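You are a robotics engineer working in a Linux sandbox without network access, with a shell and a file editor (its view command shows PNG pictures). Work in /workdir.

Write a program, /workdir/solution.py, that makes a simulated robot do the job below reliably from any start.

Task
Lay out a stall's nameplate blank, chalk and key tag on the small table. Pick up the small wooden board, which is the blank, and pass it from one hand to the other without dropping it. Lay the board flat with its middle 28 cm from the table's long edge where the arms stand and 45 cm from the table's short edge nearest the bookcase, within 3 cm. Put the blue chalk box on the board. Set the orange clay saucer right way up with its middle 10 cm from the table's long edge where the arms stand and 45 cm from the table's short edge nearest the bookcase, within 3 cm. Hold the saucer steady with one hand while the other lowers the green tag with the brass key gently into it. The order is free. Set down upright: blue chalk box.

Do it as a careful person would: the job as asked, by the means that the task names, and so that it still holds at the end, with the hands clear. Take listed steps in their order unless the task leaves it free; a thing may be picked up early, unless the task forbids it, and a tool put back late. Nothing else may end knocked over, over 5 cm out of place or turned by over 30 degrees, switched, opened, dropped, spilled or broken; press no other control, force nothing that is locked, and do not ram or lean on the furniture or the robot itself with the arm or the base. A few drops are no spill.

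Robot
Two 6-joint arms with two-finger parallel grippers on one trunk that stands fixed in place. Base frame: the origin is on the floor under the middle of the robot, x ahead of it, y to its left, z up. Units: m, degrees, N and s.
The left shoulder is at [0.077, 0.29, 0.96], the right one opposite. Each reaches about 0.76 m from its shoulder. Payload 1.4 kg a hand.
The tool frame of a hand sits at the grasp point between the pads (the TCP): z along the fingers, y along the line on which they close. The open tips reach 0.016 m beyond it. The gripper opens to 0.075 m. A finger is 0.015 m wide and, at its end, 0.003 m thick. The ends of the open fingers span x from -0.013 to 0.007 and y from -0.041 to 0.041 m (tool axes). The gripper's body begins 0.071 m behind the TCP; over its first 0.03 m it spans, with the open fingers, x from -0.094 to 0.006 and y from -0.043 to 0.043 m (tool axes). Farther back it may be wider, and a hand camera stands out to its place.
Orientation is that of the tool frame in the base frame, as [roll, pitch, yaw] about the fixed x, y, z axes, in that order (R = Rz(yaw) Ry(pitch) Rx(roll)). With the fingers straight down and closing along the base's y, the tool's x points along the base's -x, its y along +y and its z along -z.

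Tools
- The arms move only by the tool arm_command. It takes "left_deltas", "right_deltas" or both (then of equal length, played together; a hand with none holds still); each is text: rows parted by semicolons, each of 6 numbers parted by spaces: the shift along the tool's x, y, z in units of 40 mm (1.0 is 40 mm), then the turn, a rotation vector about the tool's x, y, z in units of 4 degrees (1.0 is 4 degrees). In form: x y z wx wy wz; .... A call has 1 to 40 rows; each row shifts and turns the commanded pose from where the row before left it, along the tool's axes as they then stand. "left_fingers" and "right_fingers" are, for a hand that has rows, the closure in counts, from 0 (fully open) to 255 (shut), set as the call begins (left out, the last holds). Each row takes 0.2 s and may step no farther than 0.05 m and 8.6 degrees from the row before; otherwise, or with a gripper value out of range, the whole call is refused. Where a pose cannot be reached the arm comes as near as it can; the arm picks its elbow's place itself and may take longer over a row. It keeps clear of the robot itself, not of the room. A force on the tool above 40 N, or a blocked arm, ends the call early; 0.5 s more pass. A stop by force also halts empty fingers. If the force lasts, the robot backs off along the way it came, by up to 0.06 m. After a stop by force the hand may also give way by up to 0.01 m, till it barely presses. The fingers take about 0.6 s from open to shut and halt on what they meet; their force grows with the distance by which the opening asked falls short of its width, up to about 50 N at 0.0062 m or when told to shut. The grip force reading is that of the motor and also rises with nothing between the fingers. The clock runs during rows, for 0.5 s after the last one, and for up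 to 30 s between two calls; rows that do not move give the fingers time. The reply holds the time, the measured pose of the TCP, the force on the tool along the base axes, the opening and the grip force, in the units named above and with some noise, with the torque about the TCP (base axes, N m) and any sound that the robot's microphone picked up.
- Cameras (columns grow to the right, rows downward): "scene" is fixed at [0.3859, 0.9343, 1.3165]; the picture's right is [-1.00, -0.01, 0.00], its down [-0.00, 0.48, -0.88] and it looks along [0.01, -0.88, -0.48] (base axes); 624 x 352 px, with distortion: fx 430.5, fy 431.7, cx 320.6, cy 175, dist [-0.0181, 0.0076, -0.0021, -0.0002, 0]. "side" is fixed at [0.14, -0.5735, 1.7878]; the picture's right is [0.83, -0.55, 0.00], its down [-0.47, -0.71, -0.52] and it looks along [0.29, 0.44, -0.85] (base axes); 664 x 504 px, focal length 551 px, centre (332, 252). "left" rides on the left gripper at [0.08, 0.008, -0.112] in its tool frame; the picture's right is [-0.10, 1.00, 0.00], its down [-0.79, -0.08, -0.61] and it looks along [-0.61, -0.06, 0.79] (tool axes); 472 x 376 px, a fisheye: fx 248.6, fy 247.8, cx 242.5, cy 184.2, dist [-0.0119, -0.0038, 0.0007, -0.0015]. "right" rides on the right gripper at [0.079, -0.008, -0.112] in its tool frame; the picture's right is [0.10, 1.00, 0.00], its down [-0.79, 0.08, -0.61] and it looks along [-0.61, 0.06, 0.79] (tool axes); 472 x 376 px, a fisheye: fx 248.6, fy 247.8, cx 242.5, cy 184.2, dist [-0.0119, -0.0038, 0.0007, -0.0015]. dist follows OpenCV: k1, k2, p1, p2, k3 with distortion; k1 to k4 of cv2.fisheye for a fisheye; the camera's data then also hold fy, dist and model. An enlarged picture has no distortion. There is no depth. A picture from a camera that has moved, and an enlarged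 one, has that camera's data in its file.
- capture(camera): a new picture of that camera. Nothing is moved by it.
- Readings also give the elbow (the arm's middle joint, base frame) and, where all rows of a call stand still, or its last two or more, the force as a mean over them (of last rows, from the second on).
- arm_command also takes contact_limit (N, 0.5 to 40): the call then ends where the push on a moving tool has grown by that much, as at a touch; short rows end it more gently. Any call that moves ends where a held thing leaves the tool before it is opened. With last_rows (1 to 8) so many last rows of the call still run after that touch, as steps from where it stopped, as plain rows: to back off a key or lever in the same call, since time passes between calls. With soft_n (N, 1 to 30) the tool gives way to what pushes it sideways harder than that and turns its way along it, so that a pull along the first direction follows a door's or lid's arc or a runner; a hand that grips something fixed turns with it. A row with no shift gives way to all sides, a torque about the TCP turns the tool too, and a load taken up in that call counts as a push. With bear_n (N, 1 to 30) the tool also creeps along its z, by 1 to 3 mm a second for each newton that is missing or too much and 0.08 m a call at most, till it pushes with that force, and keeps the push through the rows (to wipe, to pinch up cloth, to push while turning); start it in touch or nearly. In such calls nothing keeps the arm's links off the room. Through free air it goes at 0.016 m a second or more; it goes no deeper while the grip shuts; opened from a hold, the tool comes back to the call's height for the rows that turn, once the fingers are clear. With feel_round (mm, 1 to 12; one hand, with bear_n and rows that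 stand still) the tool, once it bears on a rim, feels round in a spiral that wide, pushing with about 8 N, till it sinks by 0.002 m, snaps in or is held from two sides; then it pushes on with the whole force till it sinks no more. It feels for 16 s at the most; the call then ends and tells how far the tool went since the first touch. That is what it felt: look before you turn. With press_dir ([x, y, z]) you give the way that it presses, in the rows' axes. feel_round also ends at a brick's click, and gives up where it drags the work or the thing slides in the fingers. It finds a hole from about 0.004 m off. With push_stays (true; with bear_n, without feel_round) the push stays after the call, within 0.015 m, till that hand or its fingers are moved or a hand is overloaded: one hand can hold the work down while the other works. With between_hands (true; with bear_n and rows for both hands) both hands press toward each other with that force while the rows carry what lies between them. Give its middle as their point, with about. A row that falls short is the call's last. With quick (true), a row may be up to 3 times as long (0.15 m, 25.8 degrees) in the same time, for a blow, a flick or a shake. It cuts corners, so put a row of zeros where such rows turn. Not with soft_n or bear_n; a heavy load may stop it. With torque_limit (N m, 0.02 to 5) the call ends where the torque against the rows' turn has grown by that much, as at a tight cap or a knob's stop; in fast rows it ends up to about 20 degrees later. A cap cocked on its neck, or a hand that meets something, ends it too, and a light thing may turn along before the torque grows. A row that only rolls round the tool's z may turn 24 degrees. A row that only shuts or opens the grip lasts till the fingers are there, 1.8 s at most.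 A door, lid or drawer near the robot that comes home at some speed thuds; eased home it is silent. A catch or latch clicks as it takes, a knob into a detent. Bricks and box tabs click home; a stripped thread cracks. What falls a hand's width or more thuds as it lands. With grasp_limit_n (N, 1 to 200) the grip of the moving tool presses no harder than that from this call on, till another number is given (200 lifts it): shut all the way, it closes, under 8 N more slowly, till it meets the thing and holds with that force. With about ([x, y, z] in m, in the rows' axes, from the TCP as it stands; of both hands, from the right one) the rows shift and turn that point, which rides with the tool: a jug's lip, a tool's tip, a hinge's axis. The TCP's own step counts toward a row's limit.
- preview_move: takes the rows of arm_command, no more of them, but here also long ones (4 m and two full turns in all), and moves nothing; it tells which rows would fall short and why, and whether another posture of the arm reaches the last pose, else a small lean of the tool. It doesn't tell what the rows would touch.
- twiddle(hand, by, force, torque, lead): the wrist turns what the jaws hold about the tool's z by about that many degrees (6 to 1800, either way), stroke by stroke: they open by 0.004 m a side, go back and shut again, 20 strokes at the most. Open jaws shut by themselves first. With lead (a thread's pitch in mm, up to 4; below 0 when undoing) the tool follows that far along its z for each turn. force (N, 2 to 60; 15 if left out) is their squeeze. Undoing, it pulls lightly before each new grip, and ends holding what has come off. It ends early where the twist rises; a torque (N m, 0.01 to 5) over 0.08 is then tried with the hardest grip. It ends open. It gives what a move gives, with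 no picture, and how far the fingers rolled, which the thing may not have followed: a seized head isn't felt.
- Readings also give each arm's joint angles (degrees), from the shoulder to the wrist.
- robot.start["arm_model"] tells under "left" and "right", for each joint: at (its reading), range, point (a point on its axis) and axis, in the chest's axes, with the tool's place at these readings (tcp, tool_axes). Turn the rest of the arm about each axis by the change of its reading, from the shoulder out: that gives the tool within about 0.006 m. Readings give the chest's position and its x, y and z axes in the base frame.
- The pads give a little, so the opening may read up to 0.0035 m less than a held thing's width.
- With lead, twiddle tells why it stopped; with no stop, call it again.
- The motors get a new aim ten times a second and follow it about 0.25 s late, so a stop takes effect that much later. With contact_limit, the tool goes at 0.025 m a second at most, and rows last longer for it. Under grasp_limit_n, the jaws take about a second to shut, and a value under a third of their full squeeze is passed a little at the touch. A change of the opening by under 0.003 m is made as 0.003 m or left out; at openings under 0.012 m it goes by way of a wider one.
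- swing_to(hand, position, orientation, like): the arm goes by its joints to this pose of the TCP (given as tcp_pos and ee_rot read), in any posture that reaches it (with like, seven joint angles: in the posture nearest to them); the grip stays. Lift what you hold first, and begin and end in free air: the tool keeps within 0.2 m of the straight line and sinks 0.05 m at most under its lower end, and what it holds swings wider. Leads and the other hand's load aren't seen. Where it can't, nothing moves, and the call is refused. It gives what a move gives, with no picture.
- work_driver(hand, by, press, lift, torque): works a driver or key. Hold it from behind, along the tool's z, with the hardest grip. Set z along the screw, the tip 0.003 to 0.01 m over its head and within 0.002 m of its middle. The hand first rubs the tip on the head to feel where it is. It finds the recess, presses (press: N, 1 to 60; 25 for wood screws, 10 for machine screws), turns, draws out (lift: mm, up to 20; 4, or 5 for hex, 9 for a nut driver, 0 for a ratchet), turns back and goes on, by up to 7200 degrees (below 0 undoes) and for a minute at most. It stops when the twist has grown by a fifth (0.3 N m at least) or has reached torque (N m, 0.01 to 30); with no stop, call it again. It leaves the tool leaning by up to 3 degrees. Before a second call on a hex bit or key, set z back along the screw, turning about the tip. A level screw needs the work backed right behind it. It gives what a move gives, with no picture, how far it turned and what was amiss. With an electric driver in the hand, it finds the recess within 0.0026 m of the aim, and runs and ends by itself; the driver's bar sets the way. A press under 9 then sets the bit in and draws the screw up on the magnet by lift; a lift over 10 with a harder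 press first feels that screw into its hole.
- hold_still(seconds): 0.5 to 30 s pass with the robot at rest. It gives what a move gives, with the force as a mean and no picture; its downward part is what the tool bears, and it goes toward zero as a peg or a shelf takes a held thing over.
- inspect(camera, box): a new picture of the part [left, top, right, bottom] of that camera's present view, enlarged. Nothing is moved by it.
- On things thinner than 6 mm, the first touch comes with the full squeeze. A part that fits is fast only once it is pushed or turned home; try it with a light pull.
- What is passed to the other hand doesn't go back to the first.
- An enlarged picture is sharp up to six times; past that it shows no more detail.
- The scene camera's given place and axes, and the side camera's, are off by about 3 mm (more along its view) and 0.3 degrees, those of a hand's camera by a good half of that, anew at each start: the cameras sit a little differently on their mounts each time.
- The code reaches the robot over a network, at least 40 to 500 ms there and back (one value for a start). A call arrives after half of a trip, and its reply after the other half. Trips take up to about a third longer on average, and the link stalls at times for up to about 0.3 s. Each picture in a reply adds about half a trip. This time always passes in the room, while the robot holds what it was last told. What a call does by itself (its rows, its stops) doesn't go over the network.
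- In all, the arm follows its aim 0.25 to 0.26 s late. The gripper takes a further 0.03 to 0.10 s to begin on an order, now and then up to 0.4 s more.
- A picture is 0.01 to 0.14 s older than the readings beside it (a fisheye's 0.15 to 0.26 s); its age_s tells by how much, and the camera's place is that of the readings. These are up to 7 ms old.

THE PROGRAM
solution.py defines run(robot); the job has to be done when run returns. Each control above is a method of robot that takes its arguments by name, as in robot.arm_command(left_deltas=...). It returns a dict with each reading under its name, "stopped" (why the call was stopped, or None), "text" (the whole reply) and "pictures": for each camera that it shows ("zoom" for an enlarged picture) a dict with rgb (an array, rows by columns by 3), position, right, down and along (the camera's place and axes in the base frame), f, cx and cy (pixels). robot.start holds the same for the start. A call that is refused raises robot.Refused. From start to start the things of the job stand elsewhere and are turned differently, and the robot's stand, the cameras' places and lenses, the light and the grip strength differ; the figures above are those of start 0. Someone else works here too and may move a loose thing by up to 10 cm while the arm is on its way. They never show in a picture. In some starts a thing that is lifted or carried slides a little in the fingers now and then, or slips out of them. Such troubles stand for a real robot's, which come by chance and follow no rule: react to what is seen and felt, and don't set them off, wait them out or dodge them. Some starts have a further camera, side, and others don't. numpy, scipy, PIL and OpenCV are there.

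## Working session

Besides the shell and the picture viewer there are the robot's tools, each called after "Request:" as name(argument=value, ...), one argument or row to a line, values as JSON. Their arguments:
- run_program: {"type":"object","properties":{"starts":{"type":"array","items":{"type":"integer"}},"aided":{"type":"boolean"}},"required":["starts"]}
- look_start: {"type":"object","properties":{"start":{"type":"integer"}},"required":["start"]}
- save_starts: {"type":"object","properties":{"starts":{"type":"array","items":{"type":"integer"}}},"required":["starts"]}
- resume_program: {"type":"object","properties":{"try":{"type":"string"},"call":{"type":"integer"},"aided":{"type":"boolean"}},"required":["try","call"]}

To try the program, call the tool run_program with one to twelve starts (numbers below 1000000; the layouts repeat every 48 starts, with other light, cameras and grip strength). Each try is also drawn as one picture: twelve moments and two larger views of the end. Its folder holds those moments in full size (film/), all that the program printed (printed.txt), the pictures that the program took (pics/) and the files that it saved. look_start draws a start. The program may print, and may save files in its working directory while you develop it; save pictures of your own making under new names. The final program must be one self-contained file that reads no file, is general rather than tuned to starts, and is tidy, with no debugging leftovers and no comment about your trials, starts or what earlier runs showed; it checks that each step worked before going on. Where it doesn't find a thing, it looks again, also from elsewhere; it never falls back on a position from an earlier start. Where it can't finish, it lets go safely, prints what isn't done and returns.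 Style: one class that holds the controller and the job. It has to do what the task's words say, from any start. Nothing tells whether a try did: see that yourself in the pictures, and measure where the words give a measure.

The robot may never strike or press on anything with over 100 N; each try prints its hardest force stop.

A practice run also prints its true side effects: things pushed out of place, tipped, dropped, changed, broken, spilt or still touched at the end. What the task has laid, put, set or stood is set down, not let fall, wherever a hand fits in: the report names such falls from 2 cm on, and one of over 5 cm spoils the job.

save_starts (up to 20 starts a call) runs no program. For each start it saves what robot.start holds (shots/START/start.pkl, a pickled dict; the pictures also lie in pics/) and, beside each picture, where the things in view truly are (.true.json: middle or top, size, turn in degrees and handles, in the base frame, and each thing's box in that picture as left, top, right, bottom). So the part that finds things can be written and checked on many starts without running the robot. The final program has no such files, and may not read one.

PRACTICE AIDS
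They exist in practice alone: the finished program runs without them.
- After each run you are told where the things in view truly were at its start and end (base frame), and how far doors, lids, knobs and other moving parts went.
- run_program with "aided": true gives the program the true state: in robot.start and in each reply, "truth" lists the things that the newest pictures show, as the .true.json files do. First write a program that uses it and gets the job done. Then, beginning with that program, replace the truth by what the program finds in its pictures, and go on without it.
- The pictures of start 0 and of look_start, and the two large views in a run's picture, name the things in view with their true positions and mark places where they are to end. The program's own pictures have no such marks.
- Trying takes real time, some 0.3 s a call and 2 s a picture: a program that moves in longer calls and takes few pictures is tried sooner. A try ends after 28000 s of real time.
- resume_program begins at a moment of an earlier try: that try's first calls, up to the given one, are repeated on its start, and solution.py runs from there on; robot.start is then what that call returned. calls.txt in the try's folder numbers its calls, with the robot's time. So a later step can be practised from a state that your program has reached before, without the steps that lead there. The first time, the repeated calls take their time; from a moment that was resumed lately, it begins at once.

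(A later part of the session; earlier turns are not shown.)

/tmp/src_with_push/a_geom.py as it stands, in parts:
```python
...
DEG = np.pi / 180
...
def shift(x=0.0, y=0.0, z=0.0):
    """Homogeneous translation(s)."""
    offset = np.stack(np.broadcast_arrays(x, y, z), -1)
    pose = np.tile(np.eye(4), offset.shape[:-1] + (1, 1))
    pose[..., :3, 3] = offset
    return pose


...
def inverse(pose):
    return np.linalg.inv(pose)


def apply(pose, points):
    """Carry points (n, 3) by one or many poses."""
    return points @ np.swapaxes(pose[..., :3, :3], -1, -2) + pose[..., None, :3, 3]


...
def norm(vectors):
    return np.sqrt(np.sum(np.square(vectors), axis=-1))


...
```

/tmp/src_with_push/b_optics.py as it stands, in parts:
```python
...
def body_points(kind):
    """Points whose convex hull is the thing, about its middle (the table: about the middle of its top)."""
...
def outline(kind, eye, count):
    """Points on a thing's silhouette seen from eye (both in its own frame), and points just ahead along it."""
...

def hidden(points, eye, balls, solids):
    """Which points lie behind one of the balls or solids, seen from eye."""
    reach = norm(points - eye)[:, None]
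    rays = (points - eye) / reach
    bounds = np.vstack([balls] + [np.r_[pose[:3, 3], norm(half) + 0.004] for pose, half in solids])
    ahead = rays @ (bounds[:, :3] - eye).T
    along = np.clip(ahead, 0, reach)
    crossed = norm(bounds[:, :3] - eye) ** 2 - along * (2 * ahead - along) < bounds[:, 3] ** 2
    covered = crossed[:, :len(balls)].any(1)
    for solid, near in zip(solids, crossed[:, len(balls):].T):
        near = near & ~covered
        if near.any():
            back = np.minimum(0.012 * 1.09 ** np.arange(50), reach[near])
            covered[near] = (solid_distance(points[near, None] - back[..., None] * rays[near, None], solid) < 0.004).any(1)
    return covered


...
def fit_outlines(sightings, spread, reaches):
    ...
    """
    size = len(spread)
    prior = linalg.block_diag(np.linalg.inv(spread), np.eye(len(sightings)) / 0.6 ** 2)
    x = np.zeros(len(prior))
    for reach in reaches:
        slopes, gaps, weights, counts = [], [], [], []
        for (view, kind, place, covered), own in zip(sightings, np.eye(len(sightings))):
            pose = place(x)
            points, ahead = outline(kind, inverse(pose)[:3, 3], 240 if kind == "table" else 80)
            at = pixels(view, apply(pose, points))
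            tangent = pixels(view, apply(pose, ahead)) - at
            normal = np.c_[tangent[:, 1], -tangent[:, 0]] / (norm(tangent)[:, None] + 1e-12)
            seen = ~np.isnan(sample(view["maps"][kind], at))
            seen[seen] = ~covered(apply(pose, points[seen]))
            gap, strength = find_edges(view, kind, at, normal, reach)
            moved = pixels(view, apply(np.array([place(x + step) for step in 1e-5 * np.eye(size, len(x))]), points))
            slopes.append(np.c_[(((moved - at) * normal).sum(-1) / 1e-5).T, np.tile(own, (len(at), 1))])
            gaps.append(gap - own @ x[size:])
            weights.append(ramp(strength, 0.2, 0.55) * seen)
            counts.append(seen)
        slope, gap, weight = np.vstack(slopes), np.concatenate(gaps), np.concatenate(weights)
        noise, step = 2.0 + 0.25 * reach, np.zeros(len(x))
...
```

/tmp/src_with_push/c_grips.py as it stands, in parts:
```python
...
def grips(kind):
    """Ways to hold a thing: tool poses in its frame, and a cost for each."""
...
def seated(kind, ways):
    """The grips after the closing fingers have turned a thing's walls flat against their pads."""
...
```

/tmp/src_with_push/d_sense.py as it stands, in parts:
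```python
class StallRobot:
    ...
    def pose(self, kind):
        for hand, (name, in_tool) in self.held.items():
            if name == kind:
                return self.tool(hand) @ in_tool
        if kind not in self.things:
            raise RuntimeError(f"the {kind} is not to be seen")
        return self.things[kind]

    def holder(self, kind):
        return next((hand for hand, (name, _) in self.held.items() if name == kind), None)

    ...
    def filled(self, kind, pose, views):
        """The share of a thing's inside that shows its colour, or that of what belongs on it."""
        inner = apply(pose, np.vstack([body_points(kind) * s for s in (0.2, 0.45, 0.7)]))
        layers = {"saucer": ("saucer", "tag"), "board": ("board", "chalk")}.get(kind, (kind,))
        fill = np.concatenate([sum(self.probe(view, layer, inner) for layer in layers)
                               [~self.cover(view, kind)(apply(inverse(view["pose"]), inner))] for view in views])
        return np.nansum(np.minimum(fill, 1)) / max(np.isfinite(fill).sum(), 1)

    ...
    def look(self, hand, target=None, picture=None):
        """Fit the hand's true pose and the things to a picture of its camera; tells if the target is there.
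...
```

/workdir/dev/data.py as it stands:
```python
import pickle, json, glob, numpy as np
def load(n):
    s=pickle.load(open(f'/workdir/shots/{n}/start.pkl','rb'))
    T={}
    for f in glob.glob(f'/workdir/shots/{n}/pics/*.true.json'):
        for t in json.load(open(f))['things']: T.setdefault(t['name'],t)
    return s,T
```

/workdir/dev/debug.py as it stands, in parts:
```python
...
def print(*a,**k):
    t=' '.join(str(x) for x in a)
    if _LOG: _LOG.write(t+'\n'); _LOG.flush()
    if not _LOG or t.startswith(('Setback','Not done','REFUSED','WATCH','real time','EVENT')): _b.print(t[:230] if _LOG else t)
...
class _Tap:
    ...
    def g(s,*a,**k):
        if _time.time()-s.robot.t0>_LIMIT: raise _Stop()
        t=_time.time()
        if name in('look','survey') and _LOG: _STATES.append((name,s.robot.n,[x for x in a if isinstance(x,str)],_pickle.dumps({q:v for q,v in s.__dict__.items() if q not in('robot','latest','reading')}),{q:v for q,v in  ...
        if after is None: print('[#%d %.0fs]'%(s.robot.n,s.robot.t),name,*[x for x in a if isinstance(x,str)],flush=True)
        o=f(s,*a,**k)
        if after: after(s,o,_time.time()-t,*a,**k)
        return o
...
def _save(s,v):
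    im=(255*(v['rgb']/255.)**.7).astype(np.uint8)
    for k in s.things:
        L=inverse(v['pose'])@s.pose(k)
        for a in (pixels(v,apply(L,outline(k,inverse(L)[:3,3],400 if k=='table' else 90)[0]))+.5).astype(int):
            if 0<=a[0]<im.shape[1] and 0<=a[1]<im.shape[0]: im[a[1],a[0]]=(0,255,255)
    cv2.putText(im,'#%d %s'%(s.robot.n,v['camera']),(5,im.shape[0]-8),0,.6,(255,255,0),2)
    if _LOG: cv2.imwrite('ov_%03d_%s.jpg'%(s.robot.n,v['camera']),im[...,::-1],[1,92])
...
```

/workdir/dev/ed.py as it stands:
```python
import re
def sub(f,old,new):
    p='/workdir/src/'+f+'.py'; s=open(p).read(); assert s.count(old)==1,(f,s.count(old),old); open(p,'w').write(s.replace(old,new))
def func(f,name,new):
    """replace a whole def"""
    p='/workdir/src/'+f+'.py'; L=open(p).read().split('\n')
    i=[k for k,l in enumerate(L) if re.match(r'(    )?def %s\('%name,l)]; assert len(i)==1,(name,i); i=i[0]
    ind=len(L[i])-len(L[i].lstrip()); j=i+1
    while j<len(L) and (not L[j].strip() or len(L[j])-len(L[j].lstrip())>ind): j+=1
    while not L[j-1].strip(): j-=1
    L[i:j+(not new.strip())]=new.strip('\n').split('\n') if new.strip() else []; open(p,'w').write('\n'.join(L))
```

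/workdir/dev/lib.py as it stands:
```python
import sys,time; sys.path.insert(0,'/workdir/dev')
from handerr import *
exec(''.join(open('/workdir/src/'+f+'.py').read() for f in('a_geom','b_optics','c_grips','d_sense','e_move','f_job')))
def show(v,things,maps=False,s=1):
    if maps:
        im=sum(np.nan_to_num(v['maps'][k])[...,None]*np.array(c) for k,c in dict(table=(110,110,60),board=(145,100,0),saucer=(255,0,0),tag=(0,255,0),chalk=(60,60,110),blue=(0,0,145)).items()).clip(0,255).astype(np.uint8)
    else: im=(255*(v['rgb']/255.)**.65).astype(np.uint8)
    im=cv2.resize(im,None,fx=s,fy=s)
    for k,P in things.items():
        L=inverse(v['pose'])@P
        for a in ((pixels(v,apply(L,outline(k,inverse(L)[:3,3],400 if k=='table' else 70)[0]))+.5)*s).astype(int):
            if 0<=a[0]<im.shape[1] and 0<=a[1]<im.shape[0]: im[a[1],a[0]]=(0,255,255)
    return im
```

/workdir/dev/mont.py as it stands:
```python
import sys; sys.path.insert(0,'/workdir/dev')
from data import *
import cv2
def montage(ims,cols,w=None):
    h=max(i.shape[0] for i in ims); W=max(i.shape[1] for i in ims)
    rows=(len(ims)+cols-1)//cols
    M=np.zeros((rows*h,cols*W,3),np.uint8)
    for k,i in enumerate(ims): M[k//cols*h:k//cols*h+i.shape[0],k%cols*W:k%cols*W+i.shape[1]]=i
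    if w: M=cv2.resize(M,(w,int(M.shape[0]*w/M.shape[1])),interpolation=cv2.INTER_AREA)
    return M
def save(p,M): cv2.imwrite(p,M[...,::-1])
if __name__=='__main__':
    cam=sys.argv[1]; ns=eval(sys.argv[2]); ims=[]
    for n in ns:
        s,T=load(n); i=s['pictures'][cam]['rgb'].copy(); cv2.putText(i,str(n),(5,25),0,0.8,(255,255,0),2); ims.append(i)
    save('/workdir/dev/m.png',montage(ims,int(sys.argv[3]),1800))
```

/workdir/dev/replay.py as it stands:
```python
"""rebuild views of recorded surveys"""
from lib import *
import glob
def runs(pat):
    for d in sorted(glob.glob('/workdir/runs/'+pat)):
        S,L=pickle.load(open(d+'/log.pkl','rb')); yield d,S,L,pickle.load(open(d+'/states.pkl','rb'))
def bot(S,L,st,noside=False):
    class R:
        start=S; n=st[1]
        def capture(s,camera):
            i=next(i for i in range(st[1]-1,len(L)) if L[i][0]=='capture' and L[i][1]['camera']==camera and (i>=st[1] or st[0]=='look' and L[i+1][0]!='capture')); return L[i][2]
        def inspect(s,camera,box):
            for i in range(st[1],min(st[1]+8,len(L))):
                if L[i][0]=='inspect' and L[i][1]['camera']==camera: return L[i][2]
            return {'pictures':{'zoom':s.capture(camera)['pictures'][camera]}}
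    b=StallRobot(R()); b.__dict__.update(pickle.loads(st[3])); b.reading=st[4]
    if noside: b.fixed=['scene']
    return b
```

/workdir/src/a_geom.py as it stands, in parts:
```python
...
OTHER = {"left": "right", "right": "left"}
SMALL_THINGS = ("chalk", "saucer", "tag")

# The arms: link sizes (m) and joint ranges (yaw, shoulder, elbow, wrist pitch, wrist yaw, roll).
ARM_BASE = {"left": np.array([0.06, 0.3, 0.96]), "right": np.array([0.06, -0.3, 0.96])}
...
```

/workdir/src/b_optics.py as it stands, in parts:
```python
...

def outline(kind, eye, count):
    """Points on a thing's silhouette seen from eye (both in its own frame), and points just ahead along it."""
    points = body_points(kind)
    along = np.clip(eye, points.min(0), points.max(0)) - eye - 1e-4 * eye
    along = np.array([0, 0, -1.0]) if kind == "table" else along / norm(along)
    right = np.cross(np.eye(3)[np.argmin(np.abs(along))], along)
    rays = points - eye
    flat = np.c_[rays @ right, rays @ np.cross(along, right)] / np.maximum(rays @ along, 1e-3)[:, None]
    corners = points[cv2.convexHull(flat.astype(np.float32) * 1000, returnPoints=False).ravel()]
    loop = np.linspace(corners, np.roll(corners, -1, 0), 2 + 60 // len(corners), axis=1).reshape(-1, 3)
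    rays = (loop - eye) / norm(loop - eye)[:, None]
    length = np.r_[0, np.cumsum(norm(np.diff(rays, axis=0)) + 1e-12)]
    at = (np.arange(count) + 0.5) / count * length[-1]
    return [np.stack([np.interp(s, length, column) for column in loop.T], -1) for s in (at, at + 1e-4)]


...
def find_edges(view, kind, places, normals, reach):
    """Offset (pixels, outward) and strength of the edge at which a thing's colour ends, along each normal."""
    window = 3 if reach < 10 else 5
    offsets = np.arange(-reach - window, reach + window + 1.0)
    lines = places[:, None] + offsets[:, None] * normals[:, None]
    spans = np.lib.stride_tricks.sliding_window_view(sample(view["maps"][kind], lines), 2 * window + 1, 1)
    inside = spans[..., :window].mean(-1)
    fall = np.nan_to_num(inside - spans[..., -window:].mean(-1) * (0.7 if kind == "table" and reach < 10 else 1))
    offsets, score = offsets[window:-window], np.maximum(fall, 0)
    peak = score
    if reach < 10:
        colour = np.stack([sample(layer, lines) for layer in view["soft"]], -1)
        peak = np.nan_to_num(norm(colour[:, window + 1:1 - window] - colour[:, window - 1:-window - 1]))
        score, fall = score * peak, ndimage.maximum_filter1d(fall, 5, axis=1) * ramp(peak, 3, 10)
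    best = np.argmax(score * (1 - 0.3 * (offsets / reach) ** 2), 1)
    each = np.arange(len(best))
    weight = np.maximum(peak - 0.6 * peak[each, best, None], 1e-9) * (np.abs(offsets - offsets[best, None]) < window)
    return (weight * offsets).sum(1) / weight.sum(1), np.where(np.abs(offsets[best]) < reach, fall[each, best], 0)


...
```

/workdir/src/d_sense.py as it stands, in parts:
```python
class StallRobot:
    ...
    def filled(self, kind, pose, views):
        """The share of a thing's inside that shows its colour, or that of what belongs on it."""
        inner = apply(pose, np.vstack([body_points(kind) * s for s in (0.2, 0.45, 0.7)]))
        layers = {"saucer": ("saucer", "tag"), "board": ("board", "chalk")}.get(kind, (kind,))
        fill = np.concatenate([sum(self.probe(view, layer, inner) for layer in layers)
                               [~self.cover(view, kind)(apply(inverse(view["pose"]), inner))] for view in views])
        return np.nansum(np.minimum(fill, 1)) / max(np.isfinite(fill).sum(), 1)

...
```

View /workdir/dev/m.png

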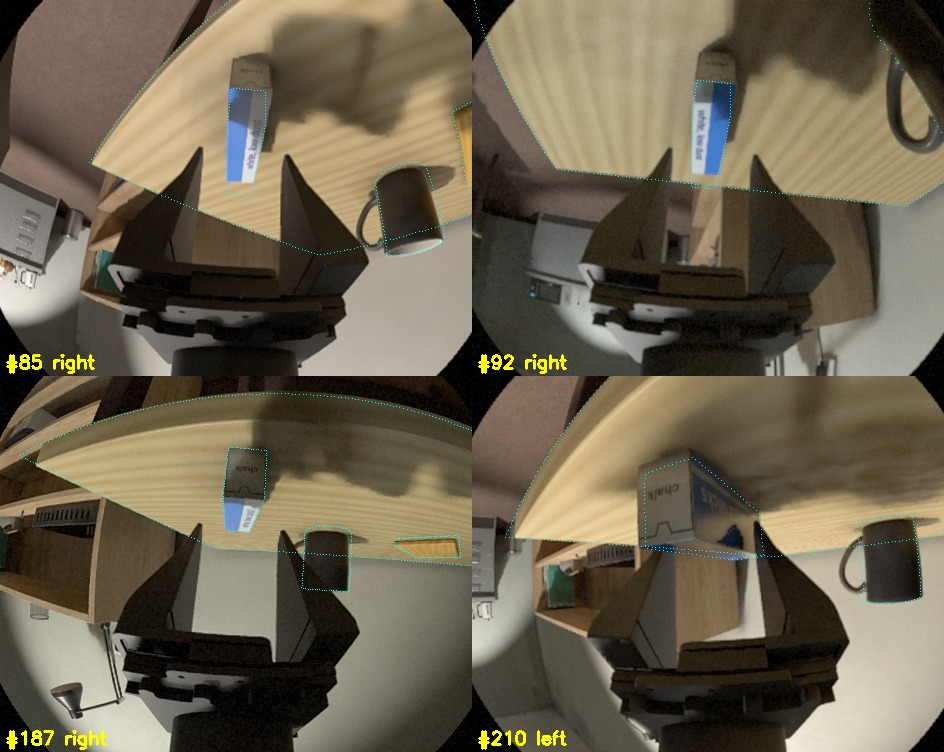

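```bash
cd /workdir/dev; export OMP_NUM_THREADS=1 OPENBLAS_NUM_THREADS=1; cat vistest.py | head -30
cat > looks0.py <<'E'
from replay import *
N={'chalk':'chalk','tag':'fob','saucer':'saucer'}; out=[]
for d in sorted(glob.glob('/workdir/runs/*')):
    try: S,L=pickle.load(open(d+'/log.pkl','rb')); ST=pickle.load(open(d+'/states.pkl','rb'))
    except Exception: continue
    for st in ST:
        if st[0]=='look' and len(st[2])>1 and st[2][1] in N and L[st[1]][0]=='capture':
            k=st[2][1]; o=L[st[1]][2]; t=[t for t in o.get('truth') or [] if N[k] in t['name']]
            b=bot(S,L,st)
            if t and hasattr(b,'troubles') and t[0]['tilt']<8 and norm(b.pose(k)[:3,3]-t[0]['centre'])<.025: out.append((d[-13:],st,o['pictures'][st[2][0]],t[0]))
pickle.dump((S,out),open('/tmp/looks.pkl','wb')); print(len(out))
E
cat > looks.py <<'E'
from replay import *
np.set_printoptions(precision=1,suppress=True)
S,O=pickle.load(open('/tmp/looks.pkl','rb')); R=collections.defaultdict(list)
for d,st,pic,t in O:
    b=bot(S,[],st); h,k=st[2]
    if k not in sys.argv[1]: continue
    ok=b.look(h,k,pic); p=b.pose(k); e=(p[:3,3]-t['centre'])*1000
    R[k,bool(b.holder(k))].append((norm(e[:2]),abs(e[2]),abs(np.arccos(min(p[2,2],1))/DEG-t['tilt']),ok,ok or b.filled(k,p,[b.latest])>.85,d[-9:]+':%d'%st[1]))
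for k,r in R.items():
    a=np.array([x[:5] for x in r],float); print(k,len(a),'xy',np.percentile(a[:,0],[50,90,99,100]),'z',np.percentile(a[:,1],[50,90,100]),'tilt',np.percentile(a[:,2],[50,90,100]),'notfound',(1-a[:,3:]).sum(0),[x[5] for x in r if x[0]>14 or not x[4]][:8])
E
python3 looks0.py; cp ../src/b_optics.py /tmp/b_optics_old.py
python3 looks.py chalk,tag,saucer > /tmp/a.txt & sleep 5
python3 - <<'E'
from ed import *
sub('b_optics','''            points, ahead = outline(kind, inverse(pose)[:3, 3], 240 if kind == "table" else 80)
''','''            eye = inverse(pose)[:3, 3]
            points, ahead = outline(kind, eye, 240 if kind == "table" else 80)
''')
sub('b_optics','''            seen[seen] = ~covered(''','''            if reach > 10 and kind in ("table", "chalk"):
                seen &= ~on_facing_wall(kind, points, eye, (view["pose"] @ pose)[2, :3])
            seen[seen] = ~covered(''')
sub('b_optics','''def hidden(points''','''def on_facing_wall(kind, points, eye, up):
    """Which points of a box lie on a wall that faces the eye: shade may hide such a wall's colour."""
    outermost = np.abs(points) > body_points(kind).max(0) - 1e-4
    return (outermost & (points * (eye - points) > 0) & (np.abs(up) < 0.5)).any(1)


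def hidden(points''')
E
time python3 looks.py chalk,tag,saucer > /tmp/b.txt; wait; cat /tmp/a.txt; echo; cat /tmp/b.txt
```

```text
from lib import *
StallRobot.close_ups=lambda s,p,r: [s.develop(c,s.robot.start['pictures'][c]) for c in s.fixed]
noside=int(sys.argv[2]); E={}
for n in eval(sys.argv[1]):
    S,T=load(n); P=poses(T)
    if noside: del S['pictures']['side']
    class R: start=S
    t=time.time(); b=StallRobot(R); ok=b.find_table(S['pictures']); V=b.survey(S['pictures'])
    P['mug']=shift(z=-.053)@P['board']; out=''; bad=not ok
    for k in P:
        if k not in b.things: out+=f' {k} MISSING'; bad=1; continue
        e=between(P[k],b.things[k] if k=='table' else P['table']@inverse(b.things['table'])@b.things[k])*U; a=(e[5]+90)%180-90 if k not in('saucer','mug') else 0
        sc=b.match(k,b.things[k],V)[1] if k!='table' else 0; E.setdefault(k,[]).append((norm(e[:3]),abs(a),sc*100))
        out+=f' {k[:3]} {norm(e[:3]):.0f}/{a:.0f}/{sc:.2f}'; bad|=norm(e[:3])>14 or (abs(a)>8 and k!='tag')
    if bad: print(n,out,len(b.handle_ways),round(time.time()-t,1),flush=True)
for k in E: print(k,np.percentile(E[k],[0,10,50,90,100],axis=0).T.round(1).tolist())
1432
('chalk', False) 239 xy [ 4.4 14.4 27.  33.6] z [0.  0.1 0.3] tilt [0. 0. 0.] notfound [3. 3.] ['0_start20:83', '0_start20:85', '0_start20:87', '1_start26:75', '1_start26:77', '1_start26:79', '_start516:72', '_start518:72']
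('chalk', True) 130 xy [ 4.1 10.3 20.2 21.1] z [ 0.8  2.3 11.8] tilt [ 0.6  2.8 13.1] notfound [5. 5.] ['0_start20:91', '1_start26:84', '_start520:81', '_start520:83', '_start522:91', '_start960:69', '_start986:70', '_start986:72']
('saucer', False) 486 xy [ 3.4  7.3  9.6 10.9] z [0.1 0.2 0.4] tilt [0. 0. 0.] notfound [0. 0.] []
('saucer', True) 168 xy [ 4.   7.4 10.3 12.7] z [0.8 2.1 6.2] tilt [0.6 1.5 2.9] notfound [0. 0.] []
('tag', False) 261 xy [ 4.   7.4 11.2 12.3] z [1.  1.1 1.2] tilt [0. 0. 0.] notfound [0. 0.] []
('tag', True) 148 xy [ 4.3  8.3 10.5 12.4] z [1.4 2.8 5.3] tilt [0.7 2.6 5.5] notfound [0. 0.] []

('chalk', False) 239 xy [ 4.   8.9 16.7 20.4] z [0.  0.1 0.3] tilt [0. 0. 0.] notfound [5. 5.] ['start1104:76', 'start1102:106', 'start1102:108', 'start1105:138', 'start1109:205', 'start1109:207', 'start1109:209', 'start1109:230']
('chalk', True) 130 xy [ 4.2 11.  20.3 21.1] z [ 0.8  2.4 11.8] tilt [ 0.6  3.7 13.1] notfound [5. 5.] ['0_start20:91', '0_start20:93', '1_start26:84', '_start518:82', '_start520:81', '_start520:83', '_start522:91', '_start960:69']
('saucer', False) 486 xy [ 3.4  7.3  9.7 10.9] z [0.1 0.2 0.4] tilt [0. 0. 0.] notfound [0. 0.] []
('saucer', True) 168 xy [ 4.   7.4 10.3 12.7] z [0.8 2.1 6.2] tilt [0.6 1.5 2.9] notfound [0. 0.] []
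('tag', False) 261 xy [ 3.9  7.4 10.8 11.7] z [1.  1.1 1.2] tilt [0. 0. 0.] notfound [0. 0.] []
('tag', True) 148 xy [ 4.3  8.3 10.5 12.4] z [1.4 2.9 5.3] tilt [0.7 2.6 5.5] notfound [0. 0.] []
real	3m0.772s
user	5m45.422s
sys	0m3.317s
```

```bash
cd /workdir/dev; export OMP_NUM_THREADS=1 OPENBLAS_NUM_THREADS=1
cat > lookshow.py <<'E'
from replay import *
from mont import *
S,O=pickle.load(open('/tmp/looks.pkl','rb')); A=[];B=[]
for d,st,pic,t in O:
    if st[2][1]=='chalk' and any((d+':%d'%st[1]).endswith('start'+x) for x in sys.argv[1:]):
        b=bot(S,[],st); h,k=st[2]; b.look(h,k,pic); v=b.latest
        A.append(show(v,{k:b.pose(k)})[:260,100:380].copy()); B.append(show(v,{k:b.pose(k)},True)[:260,100:380]); cv2.putText(A[-1],d[-4:]+':%d'%st[1],(3,250),0,.6,(255,255,0),2)
save('m.png',np.vstack([np.hstack(A[:6]),np.hstack(B[:6])]))
E
python3 lookshow.py 1104:76 520:81 960:69 986:70 20:91 518:82
```

```text
(no output)
```

View /workdir/dev/m.png

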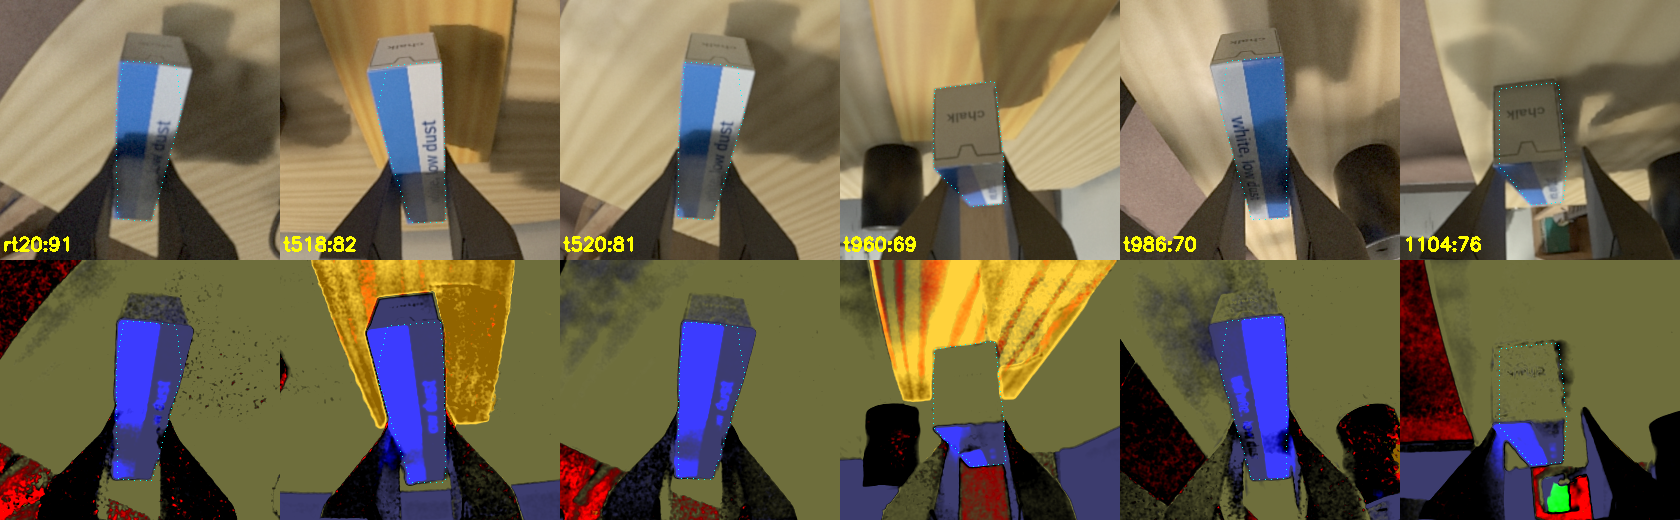

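```bash
cd /workdir/dev; export OMP_NUM_THREADS=1 OPENBLAS_NUM_THREADS=1
python3 - <<'E'
s=open('looks.py').read()
s=s.replace("    ok=b.look(","""    if k=='chalk':
        p=b.pose(k); rng=np.random.default_rng(st[1]); fix=shift((inverse(p)@shift(*t['centre']))[0,3]+rng.normal(0,.004))
        if b.holder(k):
            T=b.held[h][1]; W=seated(k,grips(k)[0]); g=inverse(W[np.argmin(norm((T@W-np.eye(4))[:,:3,:3].reshape(-1,9)))]); g[:3,3]=(T@fix)[:3,3]; b.held[h]=(k,g)
        else: b.things[k]=p@fix
    ok=b.look(""")
open('looks.py','w').write(s)
E
python3 looks.py chalk > /tmp/a.txt & (timeout 560 python3 vistest.py "range(0,48,2)" 1 > /tmp/v0.txt &) ; sleep 6; cp -r ../src /tmp/src_walls
python3 - <<'E'
from ed import *
sub('b_optics','''def outline(kind, eye, count):
    """Points on a thing's silhouette seen from eye (both in its own frame), and points just ahead along it."""
    points = body_points(kind)
''','''def lit_points(kind, pose):
    """The part of a thing that keeps its colour in any light: of the chalk box, only the upper face."""
    points, axis = body_points(kind), np.argmax(np.abs(pose[2, :3]))
    return points[points[:, axis] * pose[2, axis] > 0] if kind == "chalk" else points


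def outline(points, eye, count):
    """Points on the silhouette of the points' hull as seen from eye, and points just ahead along it."""
''')
sub('b_optics','''    along = np.array([0, 0, -1.0]) if kind == "table" else along / norm(along)
''','''    along = along if len(points) > 4 else along * (np.ptp(points, axis=0) == 0)
    along = along / norm(along)
''')
sub('b_optics','outline(kind, eye, 240 if','outline(lit_points(kind, view["pose"] @ pose), eye, 240 if')
sub('b_optics','(0.7 if kind == "table" and reach < 10 else 1)','(0.7 if kind in BOXES and reach < 10 else 1)')
sub('b_optics','kind in ("table", "chalk"):','kind in BOXES:')
sub('a_geom','''SMALL_THINGS = ("chalk", "saucer", "tag")
''','''SMALL_THINGS = ("chalk", "saucer", "tag")
BOXES = ("table", "chalk")
''')
sub('d_sense','''        inner = apply(pose, np.vstack([body_points(kind) * s for s in (0.2, 0.45, 0.7)]))
''','''        points = apply(pose, lit_points(kind, pose))
        inner = np.vstack([s * points + (1 - s) * points.mean(0) for s in (0.2, 0.45, 0.7)])
''')
for f,a,b in(('lib.py','outline(k,','outline(lit_points(k,P),'),('debug.py','outline(k,','outline(lit_points(k,s.pose(k)),')):
    s=open(f).read(); assert a in s; open(f,'w').write(s.replace(a,b))
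E
wait; python3 looks.py chalk > /tmp/b.txt; cat /tmp/a.txt; echo; cat /tmp/b.txt;  timeout 400 python3 vistest.py "range(0,48,2)" 1 > /tmp/v1.txt; cat /tmp/v0.txt; echo; cat /tmp/v1.txt
```

```text
('chalk', False) 239 xy [ 3.7  8.1 13.1 19.9] z [0.  0.1 0.2] tilt [0. 0. 0.] notfound [6. 6.] ['start1104:76', 'start1102:106', 'start1102:108', 'start1105:138', 'start1109:205', 'start1109:209', 'start1109:232', 'start1109:154']
('chalk', True) 130 xy [ 3.4  7.5 10.5 11.6] z [ 0.9  2.1 11.3] tilt [ 0.6  2.3 16. ] notfound [7. 5.] ['_start522:91', '_start960:69', 'start1109:238', 'start1106:125', 'start1114:91']

('chalk', False) 239 xy [ 3.6  7.7 12.  14.2] z [0.  0.1 0.3] tilt [0. 0. 0.] notfound [1. 0.] ['start1109:207', 'start1109:230']
('chalk', True) 130 xy [ 3.8  7.3  9.3 10.7] z [1.  2.3 5.3] tilt [0.7 2.4 6.5] notfound [12.  4.] ['start1104:115', 'start1105:189', 'start1106:200', 'start1106:202']
4  boa 16/-2/0.92 tab 4/0/0.00 cha 4/1/0.89 sau 3/0/0.96 tag 3/6/1.00 mug 16/0/1.00 8 1.9
board [[0.6, 1.3, 4.2, 7.7, 15.5], [0.0, 0.2, 0.6, 1.6, 2.3], [85.8, 92.0, 96.7, 99.2, 99.6]]
table [[0.8, 1.2, 3.7, 7.7, 10.0], [0.0, 0.1, 0.2, 0.4, 0.4], [0.0, 0.0, 0.0, 0.0, 0.0]]
chalk [[0.5, 1.0, 3.7, 5.8, 7.3], [0.1, 0.2, 0.6, 1.4, 2.1], [68.8, 77.1, 88.8, 96.8, 100.0]]
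saucer [[1.0, 1.8, 2.7, 5.2, 7.8], [0.0, 0.0, 0.0, 0.0, 0.0], [85.4, 91.5, 95.9, 97.9, 98.0]]
tag [[0.6, 1.4, 2.4, 6.5, 9.1], [0.3, 1.4, 8.5, 34.3, 56.3], [79.5, 88.6, 96.6, 98.8, 99.6]]
mug [[0.3, 1.2, 4.1, 7.7, 15.5], [0.0, 0.0, 0.0, 0.0, 0.0], [57.8, 67.4, 81.0, 100.0, 100.0]]

2  boa 5/-1/0.98 tab 2/-0/0.00 cha 3/54/0.59 sau 2/0/0.85 tag 2/-8/0.93 mug 5/0/0.88 9 4.0
4  boa 16/-2/0.91 tab 5/0/0.00 cha 4/1/0.84 sau 3/0/0.99 tag 3/19/1.00 mug 16/0/1.00 9 1.9
board [[0.5, 1.4, 4.3, 8.6, 15.7], [0.1, 0.3, 0.7, 1.8, 2.4], [85.3, 89.8, 97.1, 99.2, 99.6]]
table [[0.8, 1.2, 3.7, 7.7, 10.2], [0.0, 0.1, 0.2, 0.3, 0.4], [0.0, 0.0, 0.0, 0.0, 0.0]]
chalk [[0.5, 1.0, 2.9, 6.2, 8.7], [0.0, 0.1, 0.5, 2.6, 54.1], [54.6, 57.6, 69.2, 84.0, 88.9]]
saucer [[1.1, 1.9, 2.6, 5.2, 7.8], [0.0, 0.0, 0.0, 0.0, 0.0], [85.4, 91.3, 95.2, 98.0, 99.0]]
tag [[0.2, 1.1, 2.5, 6.5, 9.6], [0.3, 2.4, 8.7, 30.4, 57.5], [80.3, 88.0, 96.6, 98.8, 100.0]]
mug [[0.1, 1.3, 4.3, 8.6, 15.7], [0.0, 0.0, 0.0, 0.0, 0.0], [60.0, 67.2, 78.3, 100.0, 100.0]]
```

```bash
cd /workdir; wc -l src/*.py; cat build.sh; cat src/a_geom.py
```

```text
  170 src/a_geom.py
  201 src/b_optics.py
   54 src/c_grips.py
  492 src/d_sense.py
  255 src/e_move.py
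  444 src/f_job.py
 1616 total
#!/bin/bash
cd /workdir; cat src/*.py > solution.py
for f in "$@"; do cat dev/$f.py >> solution.py; done
python3 -m py_compile solution.py
"""Lay out a nameplate blank, a chalk box, a saucer and a key tag with two arms."""
import collections
import functools
import itertools

import cv2
import numpy as np
from scipy import linalg, ndimage
from scipy.spatial.transform import Rotation

DEG = np.pi / 180
HANDS = ("left", "right")
OTHER = {"left": "right", "right": "left"}
SMALL_THINGS = ("chalk", "saucer", "tag")
BOXES = ("table", "chalk")

# The arms: link sizes (m) and joint ranges (yaw, shoulder, elbow, wrist pitch, wrist yaw, roll).
ARM_BASE = {"left": np.array([0.06, 0.3, 0.96]), "right": np.array([0.06, -0.3, 0.96])}
SHOULDER, UPPER_ARM, FOREARM, WRIST = 0.02, 0.264, np.hypot(0.245, 0.06), 0.074
FOREARM_KINK = np.arctan2(0.06, 0.245)
WRIST_IN_TOOL = np.array([-0.044, 0.0, -0.1663])
TOOL_AT_ZERO = np.array([[0.0, 0, 1], [0, 1, 0], [-1, 0, 0]])
JOINT_LOW = np.array([-120, -60, 17, -88, -88, -118]) * DEG
JOINT_HIGH = np.array([120, 118, 170, 88, 88, 118]) * DEG
OPEN = 0.075
STAND = np.array([0.04, 0, 0.847]), np.array([0.126, 0.45, 0.033])

# The furniture and the things: sizes (m).
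TABLE_Z = 0.74
TABLE = np.array([0.62, 0.90, 0.0])
BOARD = np.array([0.205, 0.122, 0.011])
CHALK = np.array([0.112, 0.026, 0.036])
CHALK_BANDS = (-0.013, 0.0), (-0.0122, -0.0088), (0.0, 0.0), (0.0088, 0.0122)  # Pale print: top, side, foot, side.
TAG = np.array([0.051, 0.042, 0.014])
SAUCER_RIM, SAUCER_FOOT, SAUCER_HEIGHT, SAUCER_FLOOR = 0.061, 0.049, 0.028, 0.005
SAUCER_FLARE = 25 * DEG
MUG_RADIUS, MUG_HEIGHT = 0.039, 0.095


def turn(axis, angle):
    """Homogeneous rotation(s) about the coordinate axis 0, 1 or 2."""
    angle = np.asarray(angle, float)
    pose = np.tile(np.eye(4), angle.shape + (1, 1))
    i, j = (axis + 1) % 3, (axis + 2) % 3
    pose[..., i, i] = pose[..., j, j] = np.cos(angle)
    pose[..., j, i], pose[..., i, j] = np.sin(angle), -np.sin(angle)
    return pose


def shift(x=0.0, y=0.0, z=0.0):
    """Homogeneous translation(s)."""
    offset = np.stack(np.broadcast_arrays(x, y, z), -1)
    pose = np.tile(np.eye(4), offset.shape[:-1] + (1, 1))
    pose[..., :3, 3] = offset
    return pose


def frame(axes, origin=(0, 0, 0)):
    pose = np.eye(4)
    pose[:3, :3], pose[:3, 3] = axes, origin
    return pose


def inverse(pose):
    return np.linalg.inv(pose)


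def apply(pose, points):
    """Carry points (n, 3) by one or many poses."""
    return points @ np.swapaxes(pose[..., :3, :3], -1, -2) + pose[..., None, :3, 3]


def nudged(pose, step):
    """The pose shifted by step[:3] and turned about its own origin by step[3:], in base axes."""
    return frame(cv2.Rodrigues(np.asarray(step[3:], float))[0] @ pose[:3, :3], pose[:3, 3] + step[:3])


def between(start, end):
    """The step that nudges start into end."""
    spin = Rotation.from_matrix(end[:3, :3] @ start[:3, :3].T).as_rotvec()
    return np.r_[end[:3, 3] - start[:3, 3], spin]


def heading(pose):
    return np.arctan2(pose[..., 1, 0], pose[..., 0, 0])


def norm(vectors):
    return np.sqrt(np.sum(np.square(vectors), axis=-1))


def grid(*values):
    """All combinations of the values, as one flat array for each argument."""
    return [part.ravel() for part in np.meshgrid(*values, indexing="ij")]


def arm_frames(hand, joints):
    """Frames of the upper arm, the forearm, the wrist link and the tool."""
    yaw, shoulder, elbow, pitch, swing, roll = np.moveaxis(joints, -1, 0)
    upper = shift(*ARM_BASE[hand]) @ turn(2, yaw) @ shift(x=SHOULDER) @ turn(1, shoulder)
    fore = upper @ shift(z=UPPER_ARM) @ turn(1, elbow - FOREARM_KINK)
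    wrist = fore @ shift(z=FOREARM) @ turn(1, pitch + FOREARM_KINK - np.pi / 2)
    tool = wrist @ shift(x=WRIST) @ turn(2, swing) @ turn(0, roll) @ (frame(TOOL_AT_ZERO) @ shift(*-WRIST_IN_TOOL))
    return upper, fore, wrist, tool


def arm_joints(hand, tool):
    """Joint angles for tool pose(s); beyond reach the elbow angle falls below its range."""
    centre = tool[..., :3, 3] + tool[..., :3, :3] @ WRIST_IN_TOOL - ARM_BASE[hand]
    yaw = np.arctan2(centre[..., 1], centre[..., 0])
    axes = (turn(2, -yaw) @ tool)[..., :3, :3] @ TOOL_AT_ZERO.T
    slope = np.arctan2(-axes[..., 2, 0], axes[..., 0, 0])
    out = norm(centre[..., :2]) - SHOULDER - WRIST * np.cos(slope)
    up = centre[..., 2] + WRIST * np.sin(slope)
    cosine = (out ** 2 + up ** 2 - UPPER_ARM ** 2 - FOREARM ** 2) / (2 * UPPER_ARM * FOREARM)
    bend = np.arccos(np.clip(cosine, -1, 1)) - np.maximum(cosine - 1, 0)
    shoulder = np.arctan2(out, up) - np.arctan2(FOREARM * np.sin(bend), UPPER_ARM + FOREARM * np.cos(bend))
    elbow = bend + FOREARM_KINK
    return np.stack([yaw, shoulder, elbow, slope - shoulder - elbow + np.pi / 2,
                     np.arcsin(np.clip(axes[..., 1, 0], -1, 1)), np.arctan2(-axes[..., 1, 2], axes[..., 1, 1])], -1)


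def joint_slack(joints):
    """Degrees left to the nearest joint limit."""
    return np.minimum(joints - JOINT_LOW, JOINT_HIGH - joints).min(-1) / DEG


def hand_balls(opening):
    """The gripper and its camera as balls (x, y, z, radius) in the tool frame; the fingers come first."""
    finger = [(0.002, 0.012, 0.003), (-0.009, 0.012, 0.003), (0.002, 0.001, 0.004), (-0.018, 0.001, 0.004),
              (0.001, -0.014, 0.005), (-0.015, -0.014, 0.005), (-0.032, -0.015, 0.005), (-0.001, -0.033, 0.008),
              (-0.024, -0.033, 0.008), (-0.046, -0.035, 0.008), (-0.005, -0.058, 0.013), (-0.03, -0.058, 0.013),
              (-0.057, -0.058, 0.013), (-0.083, -0.064, 0.013)]
    finger += [(x, -0.045, 0.011) for x in (0, -0.018, -0.042)] + [(x, -0.066, 0.014) for x in (-0.017, -0.044, -0.07)]
    balls = [(x, side * (opening / 2 + r - 0.001), z, r) for x, z, r in finger for side in (-1, 1)]
    balls += [(x, y, -0.084, 0.018) for x in (-0.009, -0.044, -0.079) for y in (-0.026, 0, 0.026)]
    balls += [(-0.044, 0, -0.11, 0.032), (-0.044, 0, -0.14, 0.032), (0.015, 0, -0.12, 0.01),
              (0.04, 0, -0.12, 0.01), (0.063, 0, -0.12, 0.012), (0.088, 0, -0.119, 0.025)]
    return np.array(balls)


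def link_balls():
    """Balls of the upper arm, the forearm and the wrist link, each in its own frame."""
    upper = [(0, 0, z, 0.042) for z in np.linspace(0.07, UPPER_ARM, 5)]
    fore = [(-0.058 * (1 - z / FOREARM), 0, z, 0.038) for z in np.linspace(0.01, FOREARM, 6)]
    wrist = [(0.04, 0, 0, 0.033), (WRIST, 0, 0, 0.036), (0.065, 0, 0.06, 0.044)]
    return np.array(upper), np.array(fore), np.array(wrist)


def carry_balls(pose, balls):
    centres = apply(pose, balls[:, :3])
    return np.concatenate([centres, np.broadcast_to(balls[:, 3:], centres.shape[:-1] + (1,))], -1)


def ball_gap(some, others):
    """The least distance between two sets of balls."""
    a, b = some[..., :3], others[..., :3]
    squared = (a * a).sum(-1)[..., None] + (b * b).sum(-1)[..., None, :] - 2 * a @ np.swapaxes(b, -1, -2)
    return (np.sqrt(np.maximum(squared, 0)) - some[..., 3:] - others[..., None, :, 3]).min((-1, -2))


def solid_distance(points, solid):
    """Signed distance from points to a box (three half sizes) or an upright cylinder (radius, half height)."""
    pose, half = solid
    local = (points - pose[:3, 3]) @ pose[:3, :3]
    if len(half) == 2:
        local = np.stack([norm(local[..., :2]), local[..., 2]], -1)
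    over = np.abs(local) - half
    return norm(np.maximum(over, 0)) + np.minimum(over.max(-1), 0)
```

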